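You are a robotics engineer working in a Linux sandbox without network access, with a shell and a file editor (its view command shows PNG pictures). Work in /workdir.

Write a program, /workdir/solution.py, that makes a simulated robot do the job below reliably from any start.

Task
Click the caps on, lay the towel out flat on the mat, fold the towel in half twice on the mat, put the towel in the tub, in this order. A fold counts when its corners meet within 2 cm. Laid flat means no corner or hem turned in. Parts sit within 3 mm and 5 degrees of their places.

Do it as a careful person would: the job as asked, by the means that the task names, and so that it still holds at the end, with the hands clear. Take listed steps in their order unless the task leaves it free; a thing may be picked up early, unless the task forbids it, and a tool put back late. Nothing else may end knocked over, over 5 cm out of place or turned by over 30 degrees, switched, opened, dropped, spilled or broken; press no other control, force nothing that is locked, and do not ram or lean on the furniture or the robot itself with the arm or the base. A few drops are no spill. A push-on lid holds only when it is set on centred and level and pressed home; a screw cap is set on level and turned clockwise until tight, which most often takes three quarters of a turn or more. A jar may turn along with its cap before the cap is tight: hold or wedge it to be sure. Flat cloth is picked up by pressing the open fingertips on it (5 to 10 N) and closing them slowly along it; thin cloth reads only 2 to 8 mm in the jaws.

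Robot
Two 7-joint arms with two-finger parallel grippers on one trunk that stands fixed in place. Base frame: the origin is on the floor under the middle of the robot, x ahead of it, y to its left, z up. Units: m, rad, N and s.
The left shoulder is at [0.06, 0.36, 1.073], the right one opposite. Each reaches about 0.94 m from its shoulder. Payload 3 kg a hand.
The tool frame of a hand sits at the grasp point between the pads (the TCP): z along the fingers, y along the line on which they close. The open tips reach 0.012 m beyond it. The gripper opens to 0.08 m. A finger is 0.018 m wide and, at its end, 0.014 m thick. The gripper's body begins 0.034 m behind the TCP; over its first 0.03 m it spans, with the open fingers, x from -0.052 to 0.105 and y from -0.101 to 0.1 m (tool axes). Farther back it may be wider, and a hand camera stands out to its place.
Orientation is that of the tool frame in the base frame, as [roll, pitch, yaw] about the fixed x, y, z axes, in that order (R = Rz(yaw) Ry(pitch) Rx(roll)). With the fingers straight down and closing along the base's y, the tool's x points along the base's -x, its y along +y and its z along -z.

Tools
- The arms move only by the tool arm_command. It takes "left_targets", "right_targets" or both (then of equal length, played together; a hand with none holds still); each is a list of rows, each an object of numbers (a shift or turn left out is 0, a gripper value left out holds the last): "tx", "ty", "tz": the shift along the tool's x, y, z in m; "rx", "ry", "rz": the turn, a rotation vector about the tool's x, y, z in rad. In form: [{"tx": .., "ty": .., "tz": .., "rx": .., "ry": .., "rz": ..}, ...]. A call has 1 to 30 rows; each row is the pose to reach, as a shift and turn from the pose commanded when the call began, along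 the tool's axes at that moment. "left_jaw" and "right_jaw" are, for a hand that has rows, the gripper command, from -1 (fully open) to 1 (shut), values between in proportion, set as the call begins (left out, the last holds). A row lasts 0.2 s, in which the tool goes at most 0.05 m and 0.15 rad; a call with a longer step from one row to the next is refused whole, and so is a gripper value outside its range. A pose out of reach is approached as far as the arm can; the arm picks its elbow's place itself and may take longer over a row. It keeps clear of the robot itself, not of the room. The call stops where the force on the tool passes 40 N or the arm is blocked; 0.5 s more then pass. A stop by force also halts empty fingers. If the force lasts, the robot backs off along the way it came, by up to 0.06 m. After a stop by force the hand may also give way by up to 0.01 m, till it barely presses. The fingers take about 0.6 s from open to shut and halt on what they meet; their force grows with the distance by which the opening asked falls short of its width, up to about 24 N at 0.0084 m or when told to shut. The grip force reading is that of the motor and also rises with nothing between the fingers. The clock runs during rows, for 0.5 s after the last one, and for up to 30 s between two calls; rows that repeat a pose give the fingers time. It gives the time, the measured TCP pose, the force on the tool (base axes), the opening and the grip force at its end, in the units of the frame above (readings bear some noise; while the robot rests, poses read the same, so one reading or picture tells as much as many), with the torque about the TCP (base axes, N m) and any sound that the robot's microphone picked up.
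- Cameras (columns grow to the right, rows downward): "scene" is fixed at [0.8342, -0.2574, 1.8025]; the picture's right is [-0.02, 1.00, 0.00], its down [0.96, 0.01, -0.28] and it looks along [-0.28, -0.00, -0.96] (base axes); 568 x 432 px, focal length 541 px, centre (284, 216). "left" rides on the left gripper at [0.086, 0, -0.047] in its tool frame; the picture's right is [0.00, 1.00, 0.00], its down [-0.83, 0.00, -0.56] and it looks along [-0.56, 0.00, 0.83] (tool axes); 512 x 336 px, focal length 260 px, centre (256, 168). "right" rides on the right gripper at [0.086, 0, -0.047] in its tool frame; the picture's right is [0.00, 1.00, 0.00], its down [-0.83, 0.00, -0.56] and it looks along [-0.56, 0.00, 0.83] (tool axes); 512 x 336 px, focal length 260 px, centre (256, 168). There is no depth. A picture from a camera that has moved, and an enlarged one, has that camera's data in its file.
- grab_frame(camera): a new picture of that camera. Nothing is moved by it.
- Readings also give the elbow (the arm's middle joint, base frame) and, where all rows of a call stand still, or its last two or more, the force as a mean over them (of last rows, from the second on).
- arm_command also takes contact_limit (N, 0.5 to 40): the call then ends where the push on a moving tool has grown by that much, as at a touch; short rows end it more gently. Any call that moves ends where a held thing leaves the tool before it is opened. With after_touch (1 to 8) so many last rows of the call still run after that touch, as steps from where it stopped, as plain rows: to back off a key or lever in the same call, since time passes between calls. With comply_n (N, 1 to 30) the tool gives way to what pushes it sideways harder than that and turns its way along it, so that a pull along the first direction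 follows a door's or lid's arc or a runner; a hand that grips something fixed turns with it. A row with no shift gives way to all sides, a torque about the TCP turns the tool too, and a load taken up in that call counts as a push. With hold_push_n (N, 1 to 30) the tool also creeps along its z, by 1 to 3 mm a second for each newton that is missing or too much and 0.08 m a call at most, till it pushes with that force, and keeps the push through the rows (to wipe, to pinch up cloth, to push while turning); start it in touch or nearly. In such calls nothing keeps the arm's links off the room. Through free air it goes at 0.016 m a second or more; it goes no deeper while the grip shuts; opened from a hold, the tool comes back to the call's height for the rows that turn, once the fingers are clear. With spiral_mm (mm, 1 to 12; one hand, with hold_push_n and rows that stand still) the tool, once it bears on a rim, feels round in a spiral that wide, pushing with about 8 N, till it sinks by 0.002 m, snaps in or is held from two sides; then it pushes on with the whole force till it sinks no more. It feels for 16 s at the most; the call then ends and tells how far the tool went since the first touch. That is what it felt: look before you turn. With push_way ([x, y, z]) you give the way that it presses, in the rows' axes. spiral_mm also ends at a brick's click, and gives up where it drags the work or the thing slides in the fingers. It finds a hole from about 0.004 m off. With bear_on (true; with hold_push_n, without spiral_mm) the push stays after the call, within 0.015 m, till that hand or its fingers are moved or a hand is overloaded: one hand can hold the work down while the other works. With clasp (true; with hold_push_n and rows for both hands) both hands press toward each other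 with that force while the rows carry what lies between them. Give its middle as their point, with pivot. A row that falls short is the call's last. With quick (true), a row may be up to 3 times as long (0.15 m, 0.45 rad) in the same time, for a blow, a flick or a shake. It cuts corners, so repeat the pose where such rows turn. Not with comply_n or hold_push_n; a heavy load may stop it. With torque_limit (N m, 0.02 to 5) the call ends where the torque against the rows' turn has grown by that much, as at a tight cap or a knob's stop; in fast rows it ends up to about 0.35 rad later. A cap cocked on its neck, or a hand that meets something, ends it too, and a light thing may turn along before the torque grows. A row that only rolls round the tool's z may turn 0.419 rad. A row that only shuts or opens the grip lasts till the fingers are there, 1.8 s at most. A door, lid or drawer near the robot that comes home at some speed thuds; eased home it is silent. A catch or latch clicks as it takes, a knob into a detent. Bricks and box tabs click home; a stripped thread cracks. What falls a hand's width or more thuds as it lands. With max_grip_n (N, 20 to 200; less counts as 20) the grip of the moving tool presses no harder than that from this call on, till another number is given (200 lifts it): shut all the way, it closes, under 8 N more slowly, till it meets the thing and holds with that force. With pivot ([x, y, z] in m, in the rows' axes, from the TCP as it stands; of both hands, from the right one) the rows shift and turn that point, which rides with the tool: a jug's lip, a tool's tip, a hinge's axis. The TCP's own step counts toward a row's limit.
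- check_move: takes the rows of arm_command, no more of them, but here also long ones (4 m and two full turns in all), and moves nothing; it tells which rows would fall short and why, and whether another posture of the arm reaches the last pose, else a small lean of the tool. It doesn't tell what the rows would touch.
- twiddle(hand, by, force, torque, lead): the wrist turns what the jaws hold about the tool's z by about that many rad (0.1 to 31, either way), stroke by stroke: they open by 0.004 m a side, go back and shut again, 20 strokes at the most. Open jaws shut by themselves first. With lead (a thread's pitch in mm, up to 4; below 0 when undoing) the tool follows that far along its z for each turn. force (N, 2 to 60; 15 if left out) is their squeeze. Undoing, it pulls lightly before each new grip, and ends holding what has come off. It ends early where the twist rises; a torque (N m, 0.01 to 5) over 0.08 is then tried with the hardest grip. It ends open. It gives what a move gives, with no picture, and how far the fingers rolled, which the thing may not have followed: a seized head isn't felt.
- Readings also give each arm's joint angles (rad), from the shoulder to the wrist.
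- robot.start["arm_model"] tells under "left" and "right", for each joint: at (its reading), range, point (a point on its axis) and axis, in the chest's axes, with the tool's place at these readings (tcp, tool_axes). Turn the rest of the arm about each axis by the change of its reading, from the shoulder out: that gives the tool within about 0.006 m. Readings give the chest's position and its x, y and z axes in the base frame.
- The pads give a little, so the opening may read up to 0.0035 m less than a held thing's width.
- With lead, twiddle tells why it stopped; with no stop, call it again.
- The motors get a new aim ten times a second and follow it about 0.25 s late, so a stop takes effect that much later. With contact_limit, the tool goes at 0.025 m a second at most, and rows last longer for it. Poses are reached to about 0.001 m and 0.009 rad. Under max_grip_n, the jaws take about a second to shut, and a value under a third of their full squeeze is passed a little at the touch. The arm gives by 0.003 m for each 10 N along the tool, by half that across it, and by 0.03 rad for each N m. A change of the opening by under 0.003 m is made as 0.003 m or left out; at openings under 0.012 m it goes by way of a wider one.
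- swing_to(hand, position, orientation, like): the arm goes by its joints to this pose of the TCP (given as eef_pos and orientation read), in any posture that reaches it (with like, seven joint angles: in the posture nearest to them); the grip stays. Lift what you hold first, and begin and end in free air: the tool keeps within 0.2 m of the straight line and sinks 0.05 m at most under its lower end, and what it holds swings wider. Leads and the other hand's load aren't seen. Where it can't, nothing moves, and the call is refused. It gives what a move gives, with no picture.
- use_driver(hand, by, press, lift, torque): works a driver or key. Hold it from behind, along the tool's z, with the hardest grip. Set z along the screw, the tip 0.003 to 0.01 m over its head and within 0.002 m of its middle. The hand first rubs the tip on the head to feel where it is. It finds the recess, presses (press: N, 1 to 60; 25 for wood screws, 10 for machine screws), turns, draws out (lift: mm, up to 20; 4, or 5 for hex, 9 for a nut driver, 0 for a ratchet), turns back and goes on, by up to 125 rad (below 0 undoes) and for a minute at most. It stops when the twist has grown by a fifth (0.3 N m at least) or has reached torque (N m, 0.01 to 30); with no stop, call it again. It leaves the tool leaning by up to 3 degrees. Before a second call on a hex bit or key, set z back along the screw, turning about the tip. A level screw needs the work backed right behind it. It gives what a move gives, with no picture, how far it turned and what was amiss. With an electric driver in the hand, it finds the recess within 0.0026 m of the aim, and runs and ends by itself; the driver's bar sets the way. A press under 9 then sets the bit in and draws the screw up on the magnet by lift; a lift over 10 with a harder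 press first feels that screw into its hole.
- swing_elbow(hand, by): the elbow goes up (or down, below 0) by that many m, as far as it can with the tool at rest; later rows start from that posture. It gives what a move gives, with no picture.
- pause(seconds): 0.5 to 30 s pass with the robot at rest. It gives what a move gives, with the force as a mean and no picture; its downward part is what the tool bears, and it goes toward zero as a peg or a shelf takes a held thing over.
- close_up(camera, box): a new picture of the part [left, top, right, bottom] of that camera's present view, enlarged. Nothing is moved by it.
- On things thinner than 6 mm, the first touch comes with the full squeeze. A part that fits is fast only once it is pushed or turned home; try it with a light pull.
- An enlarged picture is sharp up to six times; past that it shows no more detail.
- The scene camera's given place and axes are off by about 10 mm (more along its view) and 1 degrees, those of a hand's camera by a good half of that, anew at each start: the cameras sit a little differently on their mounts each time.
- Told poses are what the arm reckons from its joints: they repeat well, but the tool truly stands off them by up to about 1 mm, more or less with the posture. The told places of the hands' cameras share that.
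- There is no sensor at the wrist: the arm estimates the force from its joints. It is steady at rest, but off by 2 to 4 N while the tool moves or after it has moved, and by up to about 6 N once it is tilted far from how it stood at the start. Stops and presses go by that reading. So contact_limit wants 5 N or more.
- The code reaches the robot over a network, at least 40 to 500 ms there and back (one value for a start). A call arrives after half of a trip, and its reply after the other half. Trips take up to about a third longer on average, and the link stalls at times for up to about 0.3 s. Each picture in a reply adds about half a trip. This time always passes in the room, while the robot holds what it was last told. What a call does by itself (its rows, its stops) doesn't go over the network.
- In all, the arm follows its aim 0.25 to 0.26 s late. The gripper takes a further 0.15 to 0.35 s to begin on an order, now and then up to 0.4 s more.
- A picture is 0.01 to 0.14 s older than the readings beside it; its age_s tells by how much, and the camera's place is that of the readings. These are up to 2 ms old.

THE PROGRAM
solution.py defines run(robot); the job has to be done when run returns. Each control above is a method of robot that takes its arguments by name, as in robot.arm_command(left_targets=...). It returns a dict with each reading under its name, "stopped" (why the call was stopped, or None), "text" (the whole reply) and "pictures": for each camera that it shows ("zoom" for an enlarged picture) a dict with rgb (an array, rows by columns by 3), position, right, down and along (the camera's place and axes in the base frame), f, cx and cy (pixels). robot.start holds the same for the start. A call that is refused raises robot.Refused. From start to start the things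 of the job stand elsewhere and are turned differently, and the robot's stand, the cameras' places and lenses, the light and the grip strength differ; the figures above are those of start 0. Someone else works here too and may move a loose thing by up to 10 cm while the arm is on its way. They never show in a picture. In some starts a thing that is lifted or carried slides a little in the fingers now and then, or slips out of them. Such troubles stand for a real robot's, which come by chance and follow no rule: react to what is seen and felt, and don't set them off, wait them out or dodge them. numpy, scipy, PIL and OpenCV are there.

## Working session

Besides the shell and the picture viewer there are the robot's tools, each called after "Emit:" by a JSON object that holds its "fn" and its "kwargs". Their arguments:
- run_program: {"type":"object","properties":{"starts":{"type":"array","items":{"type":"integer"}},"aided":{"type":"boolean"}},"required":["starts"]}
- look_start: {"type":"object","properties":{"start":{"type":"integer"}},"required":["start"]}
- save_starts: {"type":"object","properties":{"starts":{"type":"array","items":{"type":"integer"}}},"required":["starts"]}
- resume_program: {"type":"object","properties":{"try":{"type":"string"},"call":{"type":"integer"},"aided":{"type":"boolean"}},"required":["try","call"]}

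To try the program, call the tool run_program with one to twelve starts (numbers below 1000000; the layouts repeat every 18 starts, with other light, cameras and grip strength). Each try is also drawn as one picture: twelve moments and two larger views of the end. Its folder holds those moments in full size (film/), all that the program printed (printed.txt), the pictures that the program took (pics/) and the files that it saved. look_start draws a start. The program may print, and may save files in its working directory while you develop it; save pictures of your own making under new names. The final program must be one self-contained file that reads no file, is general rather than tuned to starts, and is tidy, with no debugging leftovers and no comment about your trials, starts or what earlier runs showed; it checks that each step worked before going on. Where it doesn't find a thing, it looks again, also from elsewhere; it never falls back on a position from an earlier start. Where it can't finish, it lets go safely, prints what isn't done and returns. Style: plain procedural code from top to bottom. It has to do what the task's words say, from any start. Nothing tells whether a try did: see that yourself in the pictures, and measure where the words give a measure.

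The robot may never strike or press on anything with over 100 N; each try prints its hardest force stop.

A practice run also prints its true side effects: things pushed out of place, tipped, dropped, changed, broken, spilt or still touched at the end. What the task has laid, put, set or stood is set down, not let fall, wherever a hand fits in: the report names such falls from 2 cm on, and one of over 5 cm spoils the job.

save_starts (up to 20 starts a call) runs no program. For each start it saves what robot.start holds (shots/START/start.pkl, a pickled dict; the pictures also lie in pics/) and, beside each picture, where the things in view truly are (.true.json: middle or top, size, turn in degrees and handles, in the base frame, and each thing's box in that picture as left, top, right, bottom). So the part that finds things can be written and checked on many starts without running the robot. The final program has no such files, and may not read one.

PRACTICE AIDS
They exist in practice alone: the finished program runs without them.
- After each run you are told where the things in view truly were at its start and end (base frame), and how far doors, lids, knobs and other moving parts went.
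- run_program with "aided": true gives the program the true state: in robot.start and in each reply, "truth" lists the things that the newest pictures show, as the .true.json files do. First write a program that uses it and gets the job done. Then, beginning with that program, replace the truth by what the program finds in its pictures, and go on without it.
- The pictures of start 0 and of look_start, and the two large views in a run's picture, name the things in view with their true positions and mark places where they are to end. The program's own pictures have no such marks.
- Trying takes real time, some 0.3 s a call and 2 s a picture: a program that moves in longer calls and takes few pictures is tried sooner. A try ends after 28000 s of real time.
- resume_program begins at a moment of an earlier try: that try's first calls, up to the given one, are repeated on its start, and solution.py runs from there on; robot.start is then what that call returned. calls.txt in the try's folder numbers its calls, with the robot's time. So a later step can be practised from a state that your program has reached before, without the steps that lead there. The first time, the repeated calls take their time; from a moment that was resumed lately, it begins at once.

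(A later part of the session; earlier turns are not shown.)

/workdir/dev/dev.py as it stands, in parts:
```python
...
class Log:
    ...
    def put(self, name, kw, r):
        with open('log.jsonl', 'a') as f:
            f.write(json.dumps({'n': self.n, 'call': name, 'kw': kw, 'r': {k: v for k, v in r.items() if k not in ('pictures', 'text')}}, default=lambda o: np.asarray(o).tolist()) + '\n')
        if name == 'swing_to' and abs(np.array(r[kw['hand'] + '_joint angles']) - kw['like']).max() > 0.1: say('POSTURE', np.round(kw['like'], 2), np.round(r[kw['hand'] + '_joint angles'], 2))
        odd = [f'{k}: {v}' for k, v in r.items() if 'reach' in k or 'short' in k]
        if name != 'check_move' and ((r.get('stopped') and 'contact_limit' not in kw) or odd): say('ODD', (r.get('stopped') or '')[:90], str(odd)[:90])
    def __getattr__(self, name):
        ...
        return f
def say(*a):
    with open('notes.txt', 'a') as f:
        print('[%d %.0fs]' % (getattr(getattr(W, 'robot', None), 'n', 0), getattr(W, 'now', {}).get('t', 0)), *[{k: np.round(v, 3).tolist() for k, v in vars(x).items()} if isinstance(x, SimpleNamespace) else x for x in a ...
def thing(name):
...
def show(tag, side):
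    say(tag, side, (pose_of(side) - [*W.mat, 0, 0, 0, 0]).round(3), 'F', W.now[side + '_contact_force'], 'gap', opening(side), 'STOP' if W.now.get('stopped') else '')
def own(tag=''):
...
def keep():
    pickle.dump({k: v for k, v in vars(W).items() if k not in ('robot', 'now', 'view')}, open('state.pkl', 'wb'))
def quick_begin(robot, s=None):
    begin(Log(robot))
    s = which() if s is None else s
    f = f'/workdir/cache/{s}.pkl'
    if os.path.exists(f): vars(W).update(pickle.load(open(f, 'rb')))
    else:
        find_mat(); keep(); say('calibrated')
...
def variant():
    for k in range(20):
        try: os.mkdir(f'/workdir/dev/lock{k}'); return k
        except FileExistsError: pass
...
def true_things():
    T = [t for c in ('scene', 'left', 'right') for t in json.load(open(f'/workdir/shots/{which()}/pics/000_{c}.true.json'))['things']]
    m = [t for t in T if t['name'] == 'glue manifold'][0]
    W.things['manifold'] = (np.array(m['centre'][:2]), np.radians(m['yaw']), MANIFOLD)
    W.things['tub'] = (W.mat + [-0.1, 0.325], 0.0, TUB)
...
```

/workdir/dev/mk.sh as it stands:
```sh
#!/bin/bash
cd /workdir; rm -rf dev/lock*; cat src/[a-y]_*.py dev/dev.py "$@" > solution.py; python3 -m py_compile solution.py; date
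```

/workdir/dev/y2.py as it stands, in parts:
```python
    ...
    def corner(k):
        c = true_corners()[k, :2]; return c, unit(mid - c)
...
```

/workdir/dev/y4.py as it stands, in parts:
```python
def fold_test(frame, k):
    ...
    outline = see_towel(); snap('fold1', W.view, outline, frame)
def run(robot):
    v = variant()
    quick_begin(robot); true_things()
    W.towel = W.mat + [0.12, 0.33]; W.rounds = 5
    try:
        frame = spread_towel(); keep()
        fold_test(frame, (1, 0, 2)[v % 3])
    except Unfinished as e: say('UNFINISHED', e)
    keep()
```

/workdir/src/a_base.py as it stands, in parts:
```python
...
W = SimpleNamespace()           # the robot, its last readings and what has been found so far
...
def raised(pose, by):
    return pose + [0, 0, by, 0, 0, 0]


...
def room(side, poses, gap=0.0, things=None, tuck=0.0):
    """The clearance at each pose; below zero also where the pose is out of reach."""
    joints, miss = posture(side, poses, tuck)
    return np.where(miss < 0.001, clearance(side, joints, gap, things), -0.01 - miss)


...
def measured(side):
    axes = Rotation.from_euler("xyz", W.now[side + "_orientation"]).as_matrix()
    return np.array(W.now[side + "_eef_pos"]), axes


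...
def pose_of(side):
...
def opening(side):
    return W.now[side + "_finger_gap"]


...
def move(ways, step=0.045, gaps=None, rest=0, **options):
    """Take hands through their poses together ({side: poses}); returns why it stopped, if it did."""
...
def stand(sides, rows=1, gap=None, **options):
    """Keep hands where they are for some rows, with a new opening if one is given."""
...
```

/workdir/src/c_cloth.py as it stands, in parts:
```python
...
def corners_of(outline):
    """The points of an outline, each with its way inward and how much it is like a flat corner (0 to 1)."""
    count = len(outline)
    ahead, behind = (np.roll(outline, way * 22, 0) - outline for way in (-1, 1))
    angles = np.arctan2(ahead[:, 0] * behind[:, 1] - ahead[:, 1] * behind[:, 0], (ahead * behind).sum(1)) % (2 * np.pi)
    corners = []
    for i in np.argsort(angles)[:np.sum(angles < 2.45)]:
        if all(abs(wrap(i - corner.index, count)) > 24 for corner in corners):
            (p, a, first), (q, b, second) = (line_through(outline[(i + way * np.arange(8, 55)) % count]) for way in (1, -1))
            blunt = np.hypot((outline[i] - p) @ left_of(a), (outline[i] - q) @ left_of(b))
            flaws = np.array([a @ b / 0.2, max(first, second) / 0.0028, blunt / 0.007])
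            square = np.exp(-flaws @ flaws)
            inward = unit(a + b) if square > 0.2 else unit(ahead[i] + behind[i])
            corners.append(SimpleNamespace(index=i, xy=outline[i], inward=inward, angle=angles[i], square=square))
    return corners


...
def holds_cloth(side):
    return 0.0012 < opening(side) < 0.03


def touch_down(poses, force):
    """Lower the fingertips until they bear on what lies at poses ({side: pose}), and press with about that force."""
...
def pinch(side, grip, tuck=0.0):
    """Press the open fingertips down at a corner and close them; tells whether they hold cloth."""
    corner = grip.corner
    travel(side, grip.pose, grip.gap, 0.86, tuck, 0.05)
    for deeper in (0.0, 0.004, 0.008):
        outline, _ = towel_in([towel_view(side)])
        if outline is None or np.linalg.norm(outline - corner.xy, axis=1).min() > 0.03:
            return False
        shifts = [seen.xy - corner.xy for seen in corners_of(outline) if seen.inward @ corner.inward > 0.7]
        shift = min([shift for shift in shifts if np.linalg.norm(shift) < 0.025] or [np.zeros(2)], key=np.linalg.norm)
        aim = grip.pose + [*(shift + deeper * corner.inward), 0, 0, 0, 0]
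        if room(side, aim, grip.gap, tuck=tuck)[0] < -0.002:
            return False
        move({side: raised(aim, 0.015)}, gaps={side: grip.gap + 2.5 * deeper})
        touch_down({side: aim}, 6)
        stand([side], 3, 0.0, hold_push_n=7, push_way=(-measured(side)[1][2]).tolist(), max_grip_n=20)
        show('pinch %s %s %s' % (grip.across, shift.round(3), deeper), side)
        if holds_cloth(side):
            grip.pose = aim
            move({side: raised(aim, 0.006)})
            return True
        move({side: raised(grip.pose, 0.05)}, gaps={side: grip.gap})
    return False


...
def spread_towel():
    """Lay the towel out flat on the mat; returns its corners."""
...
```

```bash
cd /workdir && python3 - <<'E'
import re
p='dev/dev.py'; s=open(p).read()
s=s.replace("*[{k: np.round(v, 3).tolist() for k, v in vars(x).items()} if isinstance(x, SimpleNamespace) else x for x in a]","*[tidy(x) for x in a]")
s=s.replace("def say(*a):","""def tidy(x):
    if isinstance(x, SimpleNamespace): return '<' + ' '.join(f'{k}={tidy(v)}' for k, v in vars(x).items()) + '>'
    if isinstance(x, (tuple, list)): return '(' + ','.join(str(tidy(v)) for v in x) + ')'
    if isinstance(x, (bool, np.bool_)): return 'TF'[not x]
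    if isinstance(x, (float, np.floating)): return '%.4g' % x
    if isinstance(x, np.ndarray): return np.round(x, 3)
    return x
def guarded(job):
    import traceback
    try: job()
    except Unfinished as e: say('UNFINISHED', e)
    except Exception: say('CRASH', traceback.format_exc()[-900:])
    keep()
def say(*a):""")
s=s.replace("say('ODD', (r.get('stopped') or '')[:90], str(odd)[:90])","say('ODD', (r.get('stopped') or '')[11:75], str(odd)[:90] if odd else '')")
s=s.replace("""    say(tag, side, (pose_of(side) - [*W.mat, 0, 0, 0, 0]).round(3), 'F', W.now[side + '_contact_force'], 'gap', opening(side), 'STOP' if W.now.get('stopped') else '')""","""    say(tag, side[0], 'z%.1f' % ((pose_of(side)[2] - 0.752) * 1000), 'F%.1f' % W.now[side + '_contact_force'][2], 'gap%.1f' % (1000 * opening(side)), 'STOP' if W.now.get('stopped') else '')""")
open(p,'w').write(s)
p='src/c_cloth.py'; s=open(p).read()
s=s.replace("np.sum(angles < 2.45)","np.sum(angles < 2.72)")
s=s.replace("return 0.0012 < opening(side) < 0.03","return 0.0012 < opening(side) < 0.011")
old=s[s.index("        aim = grip.pose + [*(shift + deeper"):s.index("        if holds_cloth(side):\n            grip.pose")]
new='''        aims = grip.pose + np.outer([1.0, 0.6, 0.3, 0.0], [*(shift + deeper * corner.inward), 0, 0, 0, 0])
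        aim = aims[np.argmax(room(side, aims, grip.gap, tuck=tuck) > -0.002)]
        move({side: raised(aim, 0.012)}, gaps={side: grip.gap + 2.5 * deeper})
        if grip.across and deeper < 0.008:
            touch_down({side: aim}, -W.hover / 0.0003); z0 = pose_of(side)[2]
            stand([side], 3, 0.0, max_grip_n=20)
        else:
            touch_down({side: aim}, 6)
            stand([side], 3, 0.0, hold_push_n=7, push_way=(-measured(side)[1][2]).tolist(), max_grip_n=20)
        show('pinch %s %s %d lean%.1f' % ('X' if grip.across else 'R', (shift * 1000).round(), deeper * 1000, np.linalg.norm(aim[4:])), side)
        if opening(side) > 0.004:
            stand([side], 3, 0.0)
'''
s=s.replace(old,new)
open(p,'w').write(s)
p='dev/y4.py'; s=open(p).read()
s=s[:s.index("def run(robot)")]+'''def job(v):
    frame = spread_towel(); keep()
    fold_test(frame, (1, 0, 2)[v // 4 % 3])
def run(robot):
    v = variant()
    quick_begin(robot); true_things()
    W.towel = W.mat + [0.12, 0.33]; W.rounds = 5; W.hover = (0.0, 0.0004, 0.0008, -0.0005)[v % 4]
    say('hover', W.hover)
    guarded(lambda: job(v))
'''
open(p,'w').write(s)
E
cat > dev/notes.sh <<'E'
#!/bin/bash
for d in "$@"; do echo == ${d#runs/}; grep -v "POSTURE\|\] lay 0.001" $d/notes.txt | grep -v "${SKIP:-zzzz}" | grep "${ONLY:-.}" | sed 's/^\[\([0-9]*\) [0-9]*s\]/\1/; s/  */ /g; s/\b0\.\([0-9]\)/.\1/g' | cut -c1-${CUT:-125}; done
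E
dev/mk.sh dev/y4.py; ls cache; sed -n 1,30p dev/t6.py
```

```text
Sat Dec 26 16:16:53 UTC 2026
0.pkl
1.pkl
10.pkl
11.pkl
13.pkl
15.pkl
2.pkl
6.pkl
9.pkl
exec(open('/workdir/dev/t7.py').read().split("if __name__=='__main__':\n  for s")[0])
C=lambda x,y,a: SimpleNamespace(xy=W.mat+[x,y],inward=toward(a),square=1,angle=1.57)
for s in (1,17,10,4,15,0,9,2):
    prep(s); l=lane()
    for name,a,b,hem,tn in (('kite',C(0.12,0.28,-2.2),C(0.06,0.0,2.3),False,True),('kite2',C(0.12,0.28,-2.2),C(-0.12,0.12,0.2),False,False),('near',C(-0.16,l+0.145,-0.78),C(-0.16,l-0.145,0.78),True,False),('far',C(0.12,l+0.145,-2.36),C(0.12,l-0.145,2.36),True,True)):
        t0=time.time(); pair=SimpleNamespace(corners={'left':a,'right':b},span=np.linalg.norm(a.xy-b.xy),by_hem=hem,trails_near=tn)
        p=plan_two_hands(pair.corners, lay_styles(pair), lambda grips, style: two_hand_ways(grips, pair.span - 0.025, style))
        print(s,round(l,3),name,p and ([(float(round(g.pose[3],1)),float(np.hypot(*g.pose[4:]).round(1)),g.across) for g in p[0].values()],p[1],p[2].x,p[2].lean,bool(p[2].back)),round(time.time()-t0,1), '' if p else [len(grips_at(k,c)) for k,c in zip(SIDES,(a,b))])
```

Emit:
{"fn": "run_program", "kwargs": {"starts": [0,1,2,6,9,10,11,13,15,4,17,8], "aided": true}}

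```text
start 0: the program ran to its end; ended at 254 s after 156 calls; force stops 0; side effects: none; picture: runs/022_start0/film.png
truly, at the start (base frame, m): glue manifold middle [0.608, -0.524, 0.763], turned 174.0 degrees; yellow port cap middle [0.719, -0.497, 0.749], turned -79.0 degrees; yellow port cap middle [0.585, -0.6, 0.749], turned -129.0 degrees; yellow port cap middle [0.468, -0.465, 0.749], turned 120.0 degrees; yellow port cap middle [0.453, -0.558, 0.749], turned -37.0 degrees; towel middle [0.77, 0.027, 0.756], its own corners [[0.745, 0.028, 0.741], [0.714, -0.04, 0.756], [0.729, 0.003, 0.777], [0.832, 0.138, 0.741]], 28% lying open; mat top [0.64, -0.255, 0.741], turned -90.0 degrees; tub middle [0.54, 0.07, 0.765], turned -90.0 degrees; burnt screen middle [0.89, -0.095, 0.765], turned -90.0 degrees; new screen middle [0.875, -0.155, 0.765], turned -90.0 degrees; screen retainer middle [0.92, -0.035, 0.745], turned -90.0 degrees
truly, at the end (base frame, m): glue manifold middle [0.608, -0.524, 0.763], turned 174.0 degrees; yellow port cap middle [0.719, -0.497, 0.749], turned -79.0 degrees; yellow port cap middle [0.585, -0.6, 0.749], turned -129.0 degrees; yellow port cap middle [0.453, -0.558, 0.749], turned -37.0 degrees; towel middle [0.725, -0.235, 0.749], its own corners [[0.752, -0.361, 0.756], [0.773, -0.397, 0.742], [0.776, -0.111, 0.752], [0.757, -0.085, 0.767]], 38% lying open; mat top [0.64, -0.255, 0.741], turned -90.0 degrees; tub top [0.54, 0.073, 0.744], turned -91.0 degrees; filter bell middle [0.885, -0.395, 0.777], turned -90.0 degrees; tub middle [0.54, 0.073, 0.765], turned -91.0 degrees; glue filter base middle [0.895, -0.27, 0.803], turned -90.0 degrees; new screen middle [0.875, -0.155, 0.765], turned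 -90.0 degrees; scrap tray middle [0.82, -0.525, 0.755], turned -90.0 degrees; black thumb nut middle [0.915, -0.46, 0.749], turned -90.0 degrees; burnt screen middle [0.89, -0.095, 0.765], turned -90.0 degrees; leaflet middle [1.079, -0.255, 0.873], turned -90.0 degrees

start 1: the program ran to its end; ended at 347 s after 213 calls; force stops 0; side effects: none; picture: runs/022_start1/film.png
truly, at the start (base frame, m): glue manifold middle [0.603, -0.413, 0.763], turned -91.0 degrees; yellow port cap middle [0.523, -0.399, 0.749], turned -16.0 degrees; yellow port cap middle [0.415, -0.439, 0.749], turned 48.0 degrees; yellow port cap middle [0.362, -0.449, 0.749], turned -148.0 degrees; yellow port cap middle [0.371, -0.409, 0.749], turned 178.0 degrees; towel middle [0.683, 0.158, 0.756], its own corners [[0.659, 0.152, 0.741], [0.666, 0.093, 0.78], [0.669, 0.089, 0.774], [0.68, 0.276, 0.741]], 28% lying open; mat top [0.54, -0.155, 0.741], turned -90.0 degrees; tub top [0.44, 0.17, 0.744], turned -90.0 degrees; tub middle [0.44, 0.17, 0.765], turned -90.0 degrees; scrap tray middle [0.72, -0.425, 0.755], turned -90.0 degrees; filter bell middle [0.785, -0.295, 0.777], turned -90.0 degrees; black thumb nut middle [0.815, -0.36, 0.749], turned -90.0 degrees; rubber stamp middle [0.49, 0.455, 0.918], turned -90.0 degrees; burnt screen middle [0.79, 0.005, 0.765], turned -90.0 degrees; new screen middle [0.775, -0.055, 0.765], turned -90.0 degrees; test record slip middle [0.375, 0.44, 0.881], its own corners [[0.325, 0.474, 0.88], [0.325, 0.406, 0.881], [0.425, 0.406, 0.88], [0.425, 0.474, 0.88]], 100% lying open
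truly, at the end (base frame, m): glue manifold middle [0.603, -0.413, 0.763], turned -91.0 degrees; yellow port cap middle [0.523, -0.399, 0.749], turned -16.0 degrees; yellow port cap middle [0.415, -0.439, 0.749], turned 48.0 degrees; yellow port cap middle [0.362, -0.449, 0.749], turned -148.0 degrees; yellow port cap middle [0.371, -0.409, 0.749], turned 178.0 degrees; towel middle [0.542, -0.191, 0.743], its own corners [[0.414, -0.347, 0.742], [0.679, -0.309, 0.742], [0.672, -0.034, 0.743], [0.383, -0.058, 0.742]], 95% lying open; mat top [0.54, -0.155, 0.741], turned -90.0 degrees; tub top [0.44, 0.17, 0.744], turned -90.0 degrees; test record slip middle [0.375, 0.44, 0.881], its own corners [[0.325, 0.474, 0.88], [0.325, 0.406, 0.881], [0.425, 0.406, 0.88], [0.425, 0.474, 0.88]], 100% lying open; rubber stamp middle [0.49, 0.455, 0.918], turned -90.0 degrees; tub middle [0.44, 0.17, 0.765], turned -90.0 degrees; filter bell middle [0.785, -0.295, 0.777], turned -90.0 degrees; scrap tray middle [0.72, -0.425, 0.755], turned -90.0 degrees; glue filter base middle [0.795, -0.17, 0.803], turned -90.0 degrees; black thumb nut middle [0.815, -0.36, 0.749], turned -90.0 degrees; new screen middle [0.775, -0.055, 0.765], turned -90.0 degrees

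start 2: the program ran to its end; ended at 294 s after 192 calls; force stops 0; side effects: none; picture: runs/022_start2/film.png
truly, at the start (base frame, m): glue manifold middle [0.472, -0.353, 0.764], turned -76.0 degrees; yellow port cap middle [0.345, -0.493, 0.749], turned -166.0 degrees; yellow port cap middle [0.463, -0.461, 0.749], turned 159.0 degrees; yellow port cap middle [0.516, -0.494, 0.749], turned -116.0 degrees; yellow port cap middle [0.598, -0.404, 0.749], turned 155.0 degrees; towel middle [0.661, 0.234, 0.758], its own corners [[0.644, 0.229, 0.741], [0.655, 0.162, 0.757], [0.633, 0.174, 0.763], [0.666, 0.358, 0.741]], 26% lying open; mat top [0.54, -0.155, 0.741], turned -90.0 degrees; tub top [0.44, 0.17, 0.744], turned -90.0 degrees; tub middle [0.44, 0.17, 0.765], turned -90.0 degrees; scrap tray middle [0.72, -0.425, 0.755], turned -90.0 degrees; filter bell middle [0.785, -0.295, 0.777], turned -90.0 degrees
truly, at the end (base frame, m): glue manifold middle [0.472, -0.354, 0.764], turned -76.0 degrees; yellow port cap middle [0.345, -0.493, 0.749], turned -166.0 degrees; yellow port cap middle [0.463, -0.461, 0.749], turned 159.0 degrees; yellow port cap middle [0.516, -0.494, 0.749], turned -116.0 degrees; yellow port cap middle [0.598, -0.404, 0.749], turned 155.0 degrees; towel middle [0.509, -0.134, 0.743], its own corners [[0.384, 0.017, 0.742], [0.365, -0.261, 0.753], [0.64, -0.278, 0.758], [0.653, 0.002, 0.751]], 96% lying open; mat top [0.54, -0.155, 0.741], turned -90.0 degrees; tub top [0.44, 0.17, 0.744], turned -90.0 degrees; test record slip middle [0.375, 0.44, 0.881], its own corners [[0.325, 0.474, 0.88], [0.325, 0.406, 0.881], [0.425, 0.406, 0.88], [0.425, 0.474, 0.88]], 100% lying open; tub middle [0.44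, 0.17, 0.765], turned -90.0 degrees; new screen middle [0.775, -0.055, 0.765], turned -90.0 degrees; burnt screen middle [0.79, 0.005, 0.765], turned -90.0 degrees

start 6: the program ran to its end; ended at 296 s after 166 calls; force stops 2, the hardest at 40 N; side effects: none; picture: runs/022_start6/film.png
truly, at the start (base frame, m): glue manifold middle [0.509, -0.645, 0.763], turned -156.0 degrees; yellow port cap middle [0.399, -0.646, 0.749], turned 127.0 degrees; yellow port cap middle [0.591, -0.726, 0.749], turned -78.0 degrees; yellow port cap middle [0.301, -0.748, 0.749], turned 177.0 degrees; yellow port cap middle [0.512, -0.74, 0.749], turned -138.0 degrees; towel middle [0.624, -0.042, 0.755], its own corners [[0.601, -0.036, 0.741], [0.562, -0.103, 0.748], [0.595, -0.05, 0.765], [0.691, 0.048, 0.741]], 28% lying open; mat top [0.49, -0.405, 0.741], turned -90.0 degrees; tub top [0.39, -0.08, 0.744], turned -90.0 degrees; tub middle [0.39, -0.08, 0.765], turned -90.0 degrees; burnt screen middle [0.74, -0.245, 0.765], turned -90.0 degrees; screen retainer middle [0.77, -0.185, 0.745], turned -90.0 degrees; new screen middle [0.725, -0.305, 0.765], turned -90.0 degrees; test record slip middle [0.329, 0.262, 0.881], its own corners [[0.279, 0.296, 0.88], [0.279, 0.228, 0.88], [0.379, 0.228, 0.88], [0.379, 0.296, 0.88]], 100% lying open
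truly, at the end (base frame, m): glue manifold middle [0.509, -0.645, 0.763], turned -156.0 degrees; yellow port cap middle [0.399, -0.646, 0.749], turned 127.0 degrees; yellow port cap middle [0.591, -0.726, 0.749], turned -78.0 degrees; yellow port cap middle [0.301, -0.748, 0.749], turned 177.0 degrees; yellow port cap middle [0.512, -0.74, 0.749], turned -138.0 degrees; towel middle [0.546, -0.383, 0.747], its own corners [[0.598, -0.527, 0.742], [0.628, -0.501, 0.742], [0.604, -0.24, 0.768], [0.574, -0.231, 0.746]], 44% lying open; mat top [0.49, -0.405, 0.741], turned -90.0 degrees; tub top [0.391, -0.067, 0.744], turned -91.0 degrees; rubber stamp middle [0.44, 0.205, 0.918], turned -90.0 degrees; test record slip middle [0.325, 0.19, 0.881], its own corners [[0.275, 0.224, 0.88], [0.275, 0.156, 0.881], [0.375, 0.156, 0.88], [0.375, 0.224, 0.88]], 100% lying open; test record slip middle [0.329, 0.262, 0.881], its own corners [[0.279, 0.296, 0.88], [0.279, 0.228, 0.88], [0.379, 0.228, 0.88], [0.379, 0.296, 0.88]], 100% lying open; filter bell middle [0.735, -0.545, 0.777], turned -90.0 degrees; glue filter base middle [0.745, -0.42, 0.803], turned -90.0 degrees; new screen middle [0.725, -0.305, 0.765], turned -90.0 degrees; scrap tray middle [0.67, -0.675, 0.755], turned -90.0 degrees; tub middle [0.391, -0.067, 0.765], turned -91.0 degrees

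start 9: the program ran to its end; ended at 168 s after 102 calls; force stops 0; side effects: none; picture: runs/022_start9/film.png
truly, at the start (base frame, m): glue manifold middle [0.58, -0.519, 0.763], turned -151.0 degrees; yellow port cap middle [0.47, -0.557, 0.749], turned -110.0 degrees; yellow port cap middle [0.372, -0.393, 0.749], turned 66.0 degrees; yellow port cap middle [0.572, -0.432, 0.749], turned -64.0 degrees; yellow port cap middle [0.418, -0.428, 0.749], turned 24.0 degrees; towel middle [0.69, 0.085, 0.755], its own corners [[0.668, 0.085, 0.741], [0.657, 0.012, 0.749], [0.654, 0.031, 0.752], [0.738, 0.179, 0.741]], 27% lying open; mat top [0.59, -0.205, 0.741], turned -90.0 degrees; tub top [0.49, 0.12, 0.744], turned -90.0 degrees; tub middle [0.49, 0.12, 0.765], turned -90.0 degrees; test record slip middle [0.425, 0.39, 0.881], its own corners [[0.375, 0.424, 0.88], [0.375, 0.356, 0.881], [0.475, 0.356, 0.88], [0.475, 0.424, 0.88]], 100% lying open; rubber stamp middle [0.54, 0.405, 0.918], turned -90.0 degrees; test record slip middle [0.429, 0.462, 0.881], its own corners [[0.379, 0.496, 0.88], [0.379, 0.428, 0.88], [0.479, 0.428, 0.88], [0.479, 0.496, 0.88]], 100% lying open
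truly, at the end (base frame, m): glue manifold middle [0.58, -0.519, 0.763], turned -151.0 degrees; yellow port cap middle [0.47, -0.557, 0.749], turned -110.0 degrees; yellow port cap middle [0.372, -0.393, 0.749], turned 66.0 degrees; yellow port cap middle [0.572, -0.432, 0.749], turned -64.0 degrees; yellow port cap middle [0.418, -0.428, 0.749], turned 24.0 degrees; towel middle [0.477, 0.097, 0.766], its own corners [[0.58, 0.086, 0.755], [0.412, 0.138, 0.746], [0.416, 0.106, 0.746], [0.443, 0.056, 0.751]], 20% lying open; mat top [0.59, -0.205, 0.741], turned -90.0 degrees; tub top [0.49, 0.12, 0.744], turned -90.0 degrees; tub middle [0.49, 0.12, 0.765], turned -90.0 degrees; test record slip middle [0.425, 0.39, 0.881], its own corners [[0.375, 0.424, 0.88], [0.375, 0.356, 0.881], [0.475, 0.356, 0.88], [0.475, 0.424, 0.88]], 100% lying open; rubber stamp middle [0.54, 0.405, 0.918], turned -90.0 degrees; scrap tray middle [0.77, -0.475, 0.755], turned -90.0 degrees

start 10: the program ran to its end; ended at 278 s after 118 calls; force stops 0; side effects: none; picture: runs/022_start10/film.png
truly, at the start (base frame, m): glue manifold middle [0.615, -0.501, 0.764], turned -143.0 degrees; yellow port cap middle [0.693, -0.644, 0.749], turned -116.0 degrees; yellow port cap middle [0.513, -0.521, 0.749], turned -1.0 degrees; yellow port cap middle [0.472, -0.533, 0.749], turned -5.0 degrees; yellow port cap middle [0.595, -0.611, 0.749], turned 43.0 degrees; towel middle [0.743, -0.022, 0.755], its own corners [[0.722, -0.019, 0.741], [0.71, -0.094, 0.744], [0.711, -0.079, 0.749], [0.802, 0.087, 0.741]], 29% lying open; mat top [0.64, -0.305, 0.741], turned -90.0 degrees; tub top [0.54, 0.02, 0.744], turned -90.0 degrees; tub middle [0.54, 0.02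, 0.765], turned -90.0 degrees; test record slip middle [0.475, 0.29, 0.881], its own corners [[0.425, 0.324, 0.88], [0.425, 0.256, 0.881], [0.525, 0.256, 0.88], [0.525, 0.324, 0.88]], 100% lying open
truly, at the end (base frame, m): glue manifold middle [0.615, -0.501, 0.764], turned -143.0 degrees; yellow port cap middle [0.693, -0.644, 0.749], turned -116.0 degrees; yellow port cap middle [0.513, -0.521, 0.749], turned -1.0 degrees; yellow port cap middle [0.472, -0.533, 0.749], turned -5.0 degrees; yellow port cap middle [0.595, -0.611, 0.749], turned 43.0 degrees; towel middle [0.503, -0.314, 0.748], its own corners [[0.511, -0.361, 0.742], [0.57, -0.496, 0.741], [0.675, -0.273, 0.743], [0.443, -0.119, 0.743]], 63% lying open; mat top [0.64, -0.305, 0.741], turned -90.0 degrees; tub top [0.54, 0.019, 0.744], turned -90.0 degrees; test record slip middle [0.475, 0.29, 0.881], its own corners [[0.425, 0.324, 0.88], [0.425, 0.256, 0.881], [0.525, 0.256, 0.88], [0.525, 0.324, 0.88]], 100% lying open; tub middle [0.54, 0.019, 0.765], turned -90.0 degrees

start 11: the program ran to its end; ended at 241 s after 143 calls; force stops 4, the hardest at 40 N; side effects: none; picture: runs/022_start11/film.png
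truly, at the start (base frame, m): glue manifold middle [0.615, -0.455, 0.763], turned 180.0 degrees; yellow port cap middle [0.508, -0.468, 0.749], turned 63.0 degrees; yellow port cap middle [0.428, -0.509, 0.749], turned -159.0 degrees; yellow port cap middle [0.672, -0.406, 0.749], turned -114.0 degrees; yellow port cap middle [0.582, -0.528, 0.749], turned 164.0 degrees; towel middle [0.732, 0.121, 0.756], its own corners [[0.71, 0.115, 0.741], [0.7, 0.067, 0.757], [0.713, 0.048, 0.754], [0.735, 0.238, 0.741]], 28% lying open; mat top [0.59, -0.205, 0.741], turned -90.0 degrees; tub top [0.49, 0.12, 0.744], turned -90.0 degrees; tub middle [0.49, 0.12, 0.765], turned -90.0 degrees; test record slip middle [0.425, 0.39, 0.881], its own corners [[0.375, 0.424, 0.88], [0.375, 0.356, 0.881], [0.475, 0.356, 0.88], [0.475, 0.424, 0.88]], 100% lying open; scrap tray middle [0.77, -0.475, 0.755], turned -90.0 degrees; filter bell middle [0.835, -0.345, 0.777], turned -90.0 degrees
truly, at the end (base frame, m): glue manifold middle [0.615, -0.455, 0.763], turned 180.0 degrees; yellow port cap middle [0.508, -0.468, 0.749], turned 63.0 degrees; yellow port cap middle [0.428, -0.509, 0.749], turned -159.0 degrees; yellow port cap middle [0.672, -0.406, 0.749], turned -114.0 degrees; yellow port cap middle [0.582, -0.528, 0.749], turned 164.0 degrees; towel middle [0.605, -0.048, 0.75], its own corners [[0.729, 0.125, 0.741], [0.608, -0.03, 0.742], [0.485, -0.206, 0.756], [0.587, -0.046, 0.748]], 52% lying open; mat top [0.59, -0.205, 0.741], turned -90.0 degrees; tub top [0.491, 0.126, 0.744], turned -91.0 degrees; test record slip middle [0.425, 0.39, 0.881], its own corners [[0.375, 0.424, 0.88], [0.375, 0.356, 0.881], [0.475, 0.356, 0.88], [0.475, 0.424, 0.88]], 100%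 lying open; tub middle [0.491, 0.126, 0.765], turned -91.0 degrees; new screen middle [0.825, -0.105, 0.765], turned -90.0 degrees; burnt screen middle [0.84, -0.045, 0.765], turned -90.0 degrees; glue filter base middle [0.845, -0.22, 0.803], turned -90.0 degrees; filter bell middle [0.835, -0.345, 0.777], turned -90.0 degrees

start 13: the program ran to its end; ended at 255 s after 151 calls; force stops 0; side effects: none; picture: runs/022_start13/film.png
truly, at the start (base frame, m): glue manifold middle [0.59, -0.35, 0.764], turned -138.0 degrees; yellow port cap middle [0.32, -0.457, 0.749], turned -133.0 degrees; yellow port cap middle [0.409, -0.379, 0.749], turned -95.0 degrees; yellow port cap middle [0.572, -0.497, 0.749], turned -169.0 degrees; yellow port cap middle [0.487, -0.389, 0.749], turned -4.0 degrees; towel middle [0.668, 0.179, 0.756], its own corners [[0.645, 0.176, 0.741], [0.628, 0.117, 0.767], [0.646, 0.11, 0.758], [0.714, 0.3, 0.741]], 31% lying open; mat top [0.54, -0.155, 0.741], turned -90.0 degrees; tub top [0.44, 0.17, 0.744], turned -90.0 degrees; burnt screen middle [0.79, 0.005, 0.765], turned -90.0 degrees; new screen middle [0.775, -0.055, 0.765], turned -90.0 degrees; scrap tray middle [0.72, -0.425, 0.755], turned -90.0 degrees; tub middle [0.44, 0.17, 0.765], turned -90.0 degrees; screen retainer middle [0.82, 0.065, 0.745], turned -90.0 degrees; glue filter base middle [0.795, -0.17, 0.803], turned -90.0 degrees; filter bell middle [0.785, -0.295, 0.777], turned -90.0 degrees
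truly, at the end (base frame, m): glue manifold middle [0.59, -0.35, 0.764], turned -138.0 degrees; yellow port cap middle [0.32, -0.457, 0.749], turned -133.0 degrees; yellow port cap middle [0.409, -0.379, 0.749], turned -95.0 degrees; yellow port cap middle [0.572, -0.497, 0.749], turned -169.0 degrees; yellow port cap middle [0.487, -0.389, 0.749], turned -4.0 degrees; towel middle [0.585, 0.053, 0.757], its own corners [[0.487, 0.049, 0.752], [0.661, 0.205, 0.765], [0.601, -0.001, 0.743], [0.5, -0.056, 0.746]], 34% lying open; mat top [0.54, -0.155, 0.741], turned -90.0 degrees; tub top [0.44, 0.17, 0.744], turned -90.0 degrees; test record slip middle [0.375, 0.44, 0.881], its own corners [[0.325, 0.474, 0.88], [0.325, 0.406, 0.881], [0.425, 0.406, 0.88], [0.425, 0.474, 0.88]], 100% lying open; rubber stamp middle [0.49, 0.455, 0.918], turned -90.0 degrees; tub middle [0.44, 0.17, 0.765], turned -90.0 degrees; new screen middle [0.775, -0.055, 0.765], turned -90.0 degrees; burnt screen middle [0.79, 0.005, 0.765], turned -90.0 degrees; glue filter base middle [0.795, -0.17, 0.803], turned -90.0 degrees; screen retainer middle [0.82, 0.065, 0.745], turned -90.0 degrees; filter bell middle [0.785, -0.295, 0.777], turned -90.0 degrees
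truly, parts that move: press lever turns from 0 (shut) to 105 (open) degrees: -0 at the start, -0 to -0 on the way, -0 at the end

start 15: the program ran to its end; ended at 313 s after 150 calls; force stops 1, the hardest at 40 N; side effects: none; picture: runs/022_start15/film.png
truly, at the start (base frame, m): glue manifold middle [0.549, -0.657, 0.763], turned 98.0 degrees; yellow port cap middle [0.64, -0.639, 0.749], turned -30.0 degrees; yellow port cap middle [0.411, -0.626, 0.749], turned -138.0 degrees; yellow port cap middle [0.359, -0.708, 0.749], turned -63.0 degrees; yellow port cap middle [0.471, -0.627, 0.749], turned 5.0 degrees; towel middle [0.711, -0.031, 0.755], its own corners [[0.69, -0.037, 0.741], [0.692, -0.111, 0.743], [0.672, -0.082, 0.761], [0.751, 0.063, 0.741]], 28% lying open; mat top [0.54, -0.355, 0.741], turned -90.0 degrees; tub top [0.44, -0.03, 0.744], turned -90.0 degrees; rubber stamp middle [0.49, 0.255, 0.918], turned -90.0 degrees; tub middle [0.44, -0.03, 0.765], turned -90.0 degrees; test record slip middle [0.375, 0.24, 0.881], its own corners [[0.325, 0.274, 0.88], [0.325, 0.206, 0.881], [0.425, 0.206, 0.88], [0.425, 0.274, 0.88]], 100% lying open; stem guide block middle [0.59, 0.335, 0.895], turned -96.0 degrees; scrap tray middle [0.72, -0.625, 0.755], turned -90.0 degrees; filter bell middle [0.785, -0.495, 0.777], turned -90.0 degrees; burnt screen middle [0.79, -0.195, 0.765], turned -90.0 degrees; screen retainer middle [0.82, -0.135, 0.745], turned -90.0 degrees
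truly, at the end (base frame, m): glue manifold middle [0.549, -0.657, 0.763], turned 98.0 degrees; yellow port cap middle [0.64, -0.639, 0.749], turned -30.0 degrees; yellow port cap middle [0.411, -0.626, 0.749], turned -138.0 degrees; yellow port cap middle [0.359, -0.708, 0.749], turned -63.0 degrees; yellow port cap middle [0.471, -0.627, 0.749], turned 5.0 degrees; towel middle [0.603, -0.039, 0.757], its own corners [[0.646, -0.077, 0.746], [0.67, 0.034, 0.741], [0.605, -0.131, 0.754], [0.559, -0.147, 0.746]], 22% lying open; mat top [0.54, -0.355, 0.741], turned -90.0 degrees; tub top [0.44, -0.03, 0.744], turned -90.0 degrees; tub middle [0.44, -0.03, 0.765], turned -90.0 degrees; burnt screen middle [0.79, -0.195, 0.765], turned -90.0 degrees; new screen middle [0.775, -0.255, 0.765], turned -90.0 degrees; screen retainer middle [0.82, -0.135, 0.745], turned -90.0 degrees; scrap tray middle [0.72, -0.625, 0.755], turned -90.0 degrees; rubber stamp middle [0.49, 0.255, 0.918], turned -90.0 degrees; filter bell middle [0.785, -0.495, 0.777], turned -90.0 degrees; glue filter base middle [0.795, -0.37, 0.803], turned -90.0 degrees

start 4: the program ran to its end; ended at 364 s after 187 calls; force stops 0; side effects: none; picture: runs/022_start4/film.png
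truly, at the start (base frame, m): glue manifold middle [0.511, -0.686, 0.763], turned -92.0 degrees; yellow port cap middle [0.326, -0.628, 0.749], turned 34.0 degrees; yellow port cap middle [0.4, -0.68, 0.749], turned -173.0 degrees; yellow port cap middle [0.38, -0.747, 0.749], turned 62.0 degrees; yellow port cap middle [0.321, -0.747, 0.749], turned 97.0 degrees; towel middle [0.605, -0.123, 0.755], its own corners [[0.588, -0.118, 0.741], [0.568, -0.193, 0.743], [0.555, -0.166, 0.759], [0.669, -0.017, 0.741]], 28% lying open; mat top [0.49, -0.405, 0.741], turned -90.0 degrees; tub top [0.39, -0.08, 0.744], turned -90.0 degrees; burnt screen middle [0.74, -0.245, 0.765], turned -90.0 degrees; tub middle [0.39, -0.08, 0.765], turned -90.0 degrees; screen retainer middle [0.77, -0.185, 0.745], turned -90.0 degrees; new screen middle [0.725, -0.305, 0.765], turned -90.0 degrees; filter bell middle [0.735, -0.545, 0.777], turned -90.0 degrees; glue filter base middle [0.745, -0.42, 0.803], turned -90.0 degrees; scrap tray middle [0.67, -0.675, 0.755], turned -90.0 degrees
truly, at the end (base frame, m): glue manifold middle [0.511, -0.686, 0.763], turned -92.0 degrees; yellow port cap middle [0.326, -0.628, 0.749], turned 34.0 degrees; yellow port cap middle [0.4, -0.68, 0.749], turned -173.0 degrees; yellow port cap middle [0.38, -0.747, 0.749], turned 62.0 degrees; yellow port cap middle [0.321, -0.747, 0.749], turned 97.0 degrees; towel middle [0.557, -0.126, 0.758], its own corners [[0.546, -0.066, 0.741], [0.545, -0.202, 0.741], [0.568, -0.256, 0.756], [0.553, -0.158, 0.741]], 27% lying open; mat top [0.49, -0.405, 0.741], turned -90.0 degrees; tub top [0.39, -0.08, 0.744], turned -90.0 degrees; rubber stamp middle [0.44, 0.205, 0.918], turned -90.0 degrees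; tub middle [0.39, -0.08, 0.765], turned -90.0 degrees; scrap tray middle [0.67, -0.675, 0.755], turned -90.0 degrees; filter bell middle [0.735, -0.545, 0.777], turned -90.0 degrees; black thumb nut middle [0.765, -0.61, 0.749], turned -90.0 degrees; burnt screen middle [0.74, -0.245, 0.765], turned -90.0 degrees; screen retainer middle [0.77, -0.185, 0.745], turned -90.0 degrees; new screen middle [0.725, -0.305, 0.765], turned -90.0 degrees

start 17: the program ran to its end; ended at 419 s after 204 calls; force stops 3, the hardest at 40 N; side effects: none; picture: runs/022_start17/film.png
truly, at the start (base frame, m): glue manifold middle [0.686, -0.446, 0.763], turned -135.0 degrees; yellow port cap middle [0.533, -0.4, 0.749], turned 4.0 degrees; yellow port cap middle [0.457, -0.408, 0.749], turned 148.0 degrees; yellow port cap middle [0.572, -0.359, 0.749], turned -165.0 degrees; yellow port cap middle [0.524, -0.499, 0.749], turned 76.0 degrees; towel middle [0.749, 0.189, 0.756], its own corners [[0.728, 0.186, 0.741], [0.739, 0.105, 0.758], [0.706, 0.155, 0.765], [0.796, 0.308, 0.741]], 28% lying open; mat top [0.64, -0.155, 0.741], turned -90.0 degrees; tub middle [0.54, 0.17, 0.765], turned -90.0 degrees; burnt screen middle [0.89, 0.005, 0.765], turned -90.0 degrees; new screen middle [0.875, -0.055, 0.765], turned -90.0 degrees; screen retainer middle [0.92, 0.065, 0.745], turned -90.0 degrees; glue filter base middle [0.895, -0.17, 0.803], turned -90.0 degrees; filter bell middle [0.885, -0.295, 0.777], turned -90.0 degrees
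truly, at the end (base frame, m): glue manifold middle [0.686, -0.446, 0.763], turned -135.0 degrees; yellow port cap middle [0.544, -0.409, 0.749], turned 9.0 degrees; yellow port cap middle [0.457, -0.408, 0.749], turned 148.0 degrees; yellow port cap middle [0.605, -0.029, 0.754], turned -169.0 degrees; yellow port cap middle [0.524, -0.499, 0.749], turned 76.0 degrees; towel middle [0.643, -0.062, 0.761], its own corners [[0.608, -0.044, 0.742], [0.607, -0.058, 0.745], [0.577, -0.024, 0.754], [0.578, -0.049, 0.742]], 22% lying open; mat top [0.64, -0.155, 0.741], turned -90.0 degrees; tub top [0.54, 0.173, 0.744], turned -91.0 degrees; tub middle [0.54, 0.173, 0.765], turned -91.0 degrees; new screen middle [0.875, -0.055, 0.765], turned -90.0 degrees; glue filter base middle [0.895, -0.17, 0.803], turned -90.0 degrees; filter bell middle [0.885, -0.295, 0.777], turned -90.0 degrees; burnt screen middle [0.89, 0.005, 0.765], turned -90.0 degrees

start 8: the program ran to its end; ended at 437 s after 224 calls; force stops 1, the hardest at 40 N; side effects: none; picture: runs/022_start8/film.png
truly, at the start (base frame, m): glue manifold middle [0.451, -0.539, 0.763], turned -9.0 degrees; yellow port cap middle [0.357, -0.612, 0.749], turned 35.0 degrees; yellow port cap middle [0.571, -0.567, 0.749], turned 46.0 degrees; yellow port cap middle [0.414, -0.646, 0.749], turned 119.0 degrees; yellow port cap middle [0.546, -0.642, 0.749], turned 9.0 degrees; towel middle [0.588, -0.02, 0.755], its own corners [[0.57, -0.016, 0.741], [0.535, -0.076, 0.755], [0.553, -0.078, 0.753], [0.633, 0.084, 0.741]], 28% lying open; mat top [0.49, -0.305, 0.741], turned -90.0 degrees; tub top [0.39, 0.02, 0.744], turned -90.0 degrees; tub middle [0.39, 0.02, 0.765], turned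 -90.0 degrees; rubber stamp middle [0.44, 0.305, 0.918], turned -90.0 degrees; scrap tray middle [0.67, -0.575, 0.755], turned -90.0 degrees; burnt screen middle [0.74, -0.145, 0.765], turned -90.0 degrees; filter bell middle [0.735, -0.445, 0.777], turned -90.0 degrees; new screen middle [0.725, -0.205, 0.765], turned -90.0 degrees; test record slip middle [0.325, 0.29, 0.881], its own corners [[0.275, 0.324, 0.88], [0.275, 0.256, 0.881], [0.375, 0.256, 0.88], [0.375, 0.324, 0.88]], 100% lying open; screen retainer middle [0.77, -0.085, 0.745], turned -90.0 degrees
truly, at the end (base frame, m): glue manifold middle [0.451, -0.539, 0.763], turned -9.0 degrees; yellow port cap middle [0.357, -0.612, 0.749], turned 35.0 degrees; yellow port cap middle [0.571, -0.567, 0.749], turned 46.0 degrees; yellow port cap middle [0.414, -0.646, 0.749], turned 119.0 degrees; yellow port cap middle [0.546, -0.642, 0.749], turned 9.0 degrees; towel middle [0.451, -0.3, 0.743], its own corners [[0.589, -0.142, 0.742], [0.594, -0.429, 0.755], [0.313, -0.447, 0.752], [0.307, -0.169, 0.761]], 96% lying open; mat top [0.49, -0.305, 0.741], turned -90.0 degrees; tub top [0.39, 0.02, 0.744], turned -90.0 degrees; rubber stamp middle [0.44, 0.305, 0.918], turned -90.0 degrees; test record slip middle [0.325, 0.29, 0.881], its own corners [[0.275, 0.324, 0.88], [0.275, 0.256, 0.881], [0.375, 0.256, 0.88], [0.375, 0.324, 0.88]], 100% lying open; test record slip middle [0.329, 0.362, 0.881], its own corners [[0.279, 0.396, 0.88], [0.279, 0.328, 0.88], [0.379, 0.328, 0.88], [0.379, 0.396, 0.88]], 100% lying open; ink pad middle [0.435, 0.405, 0.886], turned -88.0 degrees; stem guide block middle [0.54, 0.385, 0.895], turned -96.0 degrees; test record slip middle [0.325, 0.434, 0.881], its own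 corners [[0.275, 0.468, 0.88], [0.275, 0.4, 0.88], [0.375, 0.4, 0.88], [0.375, 0.468, 0.88]], 100% lying open; tub middle [0.39, 0.02, 0.765], turned -90.0 degrees; filter bell middle [0.735, -0.445, 0.777], turned -90.0 degrees
```

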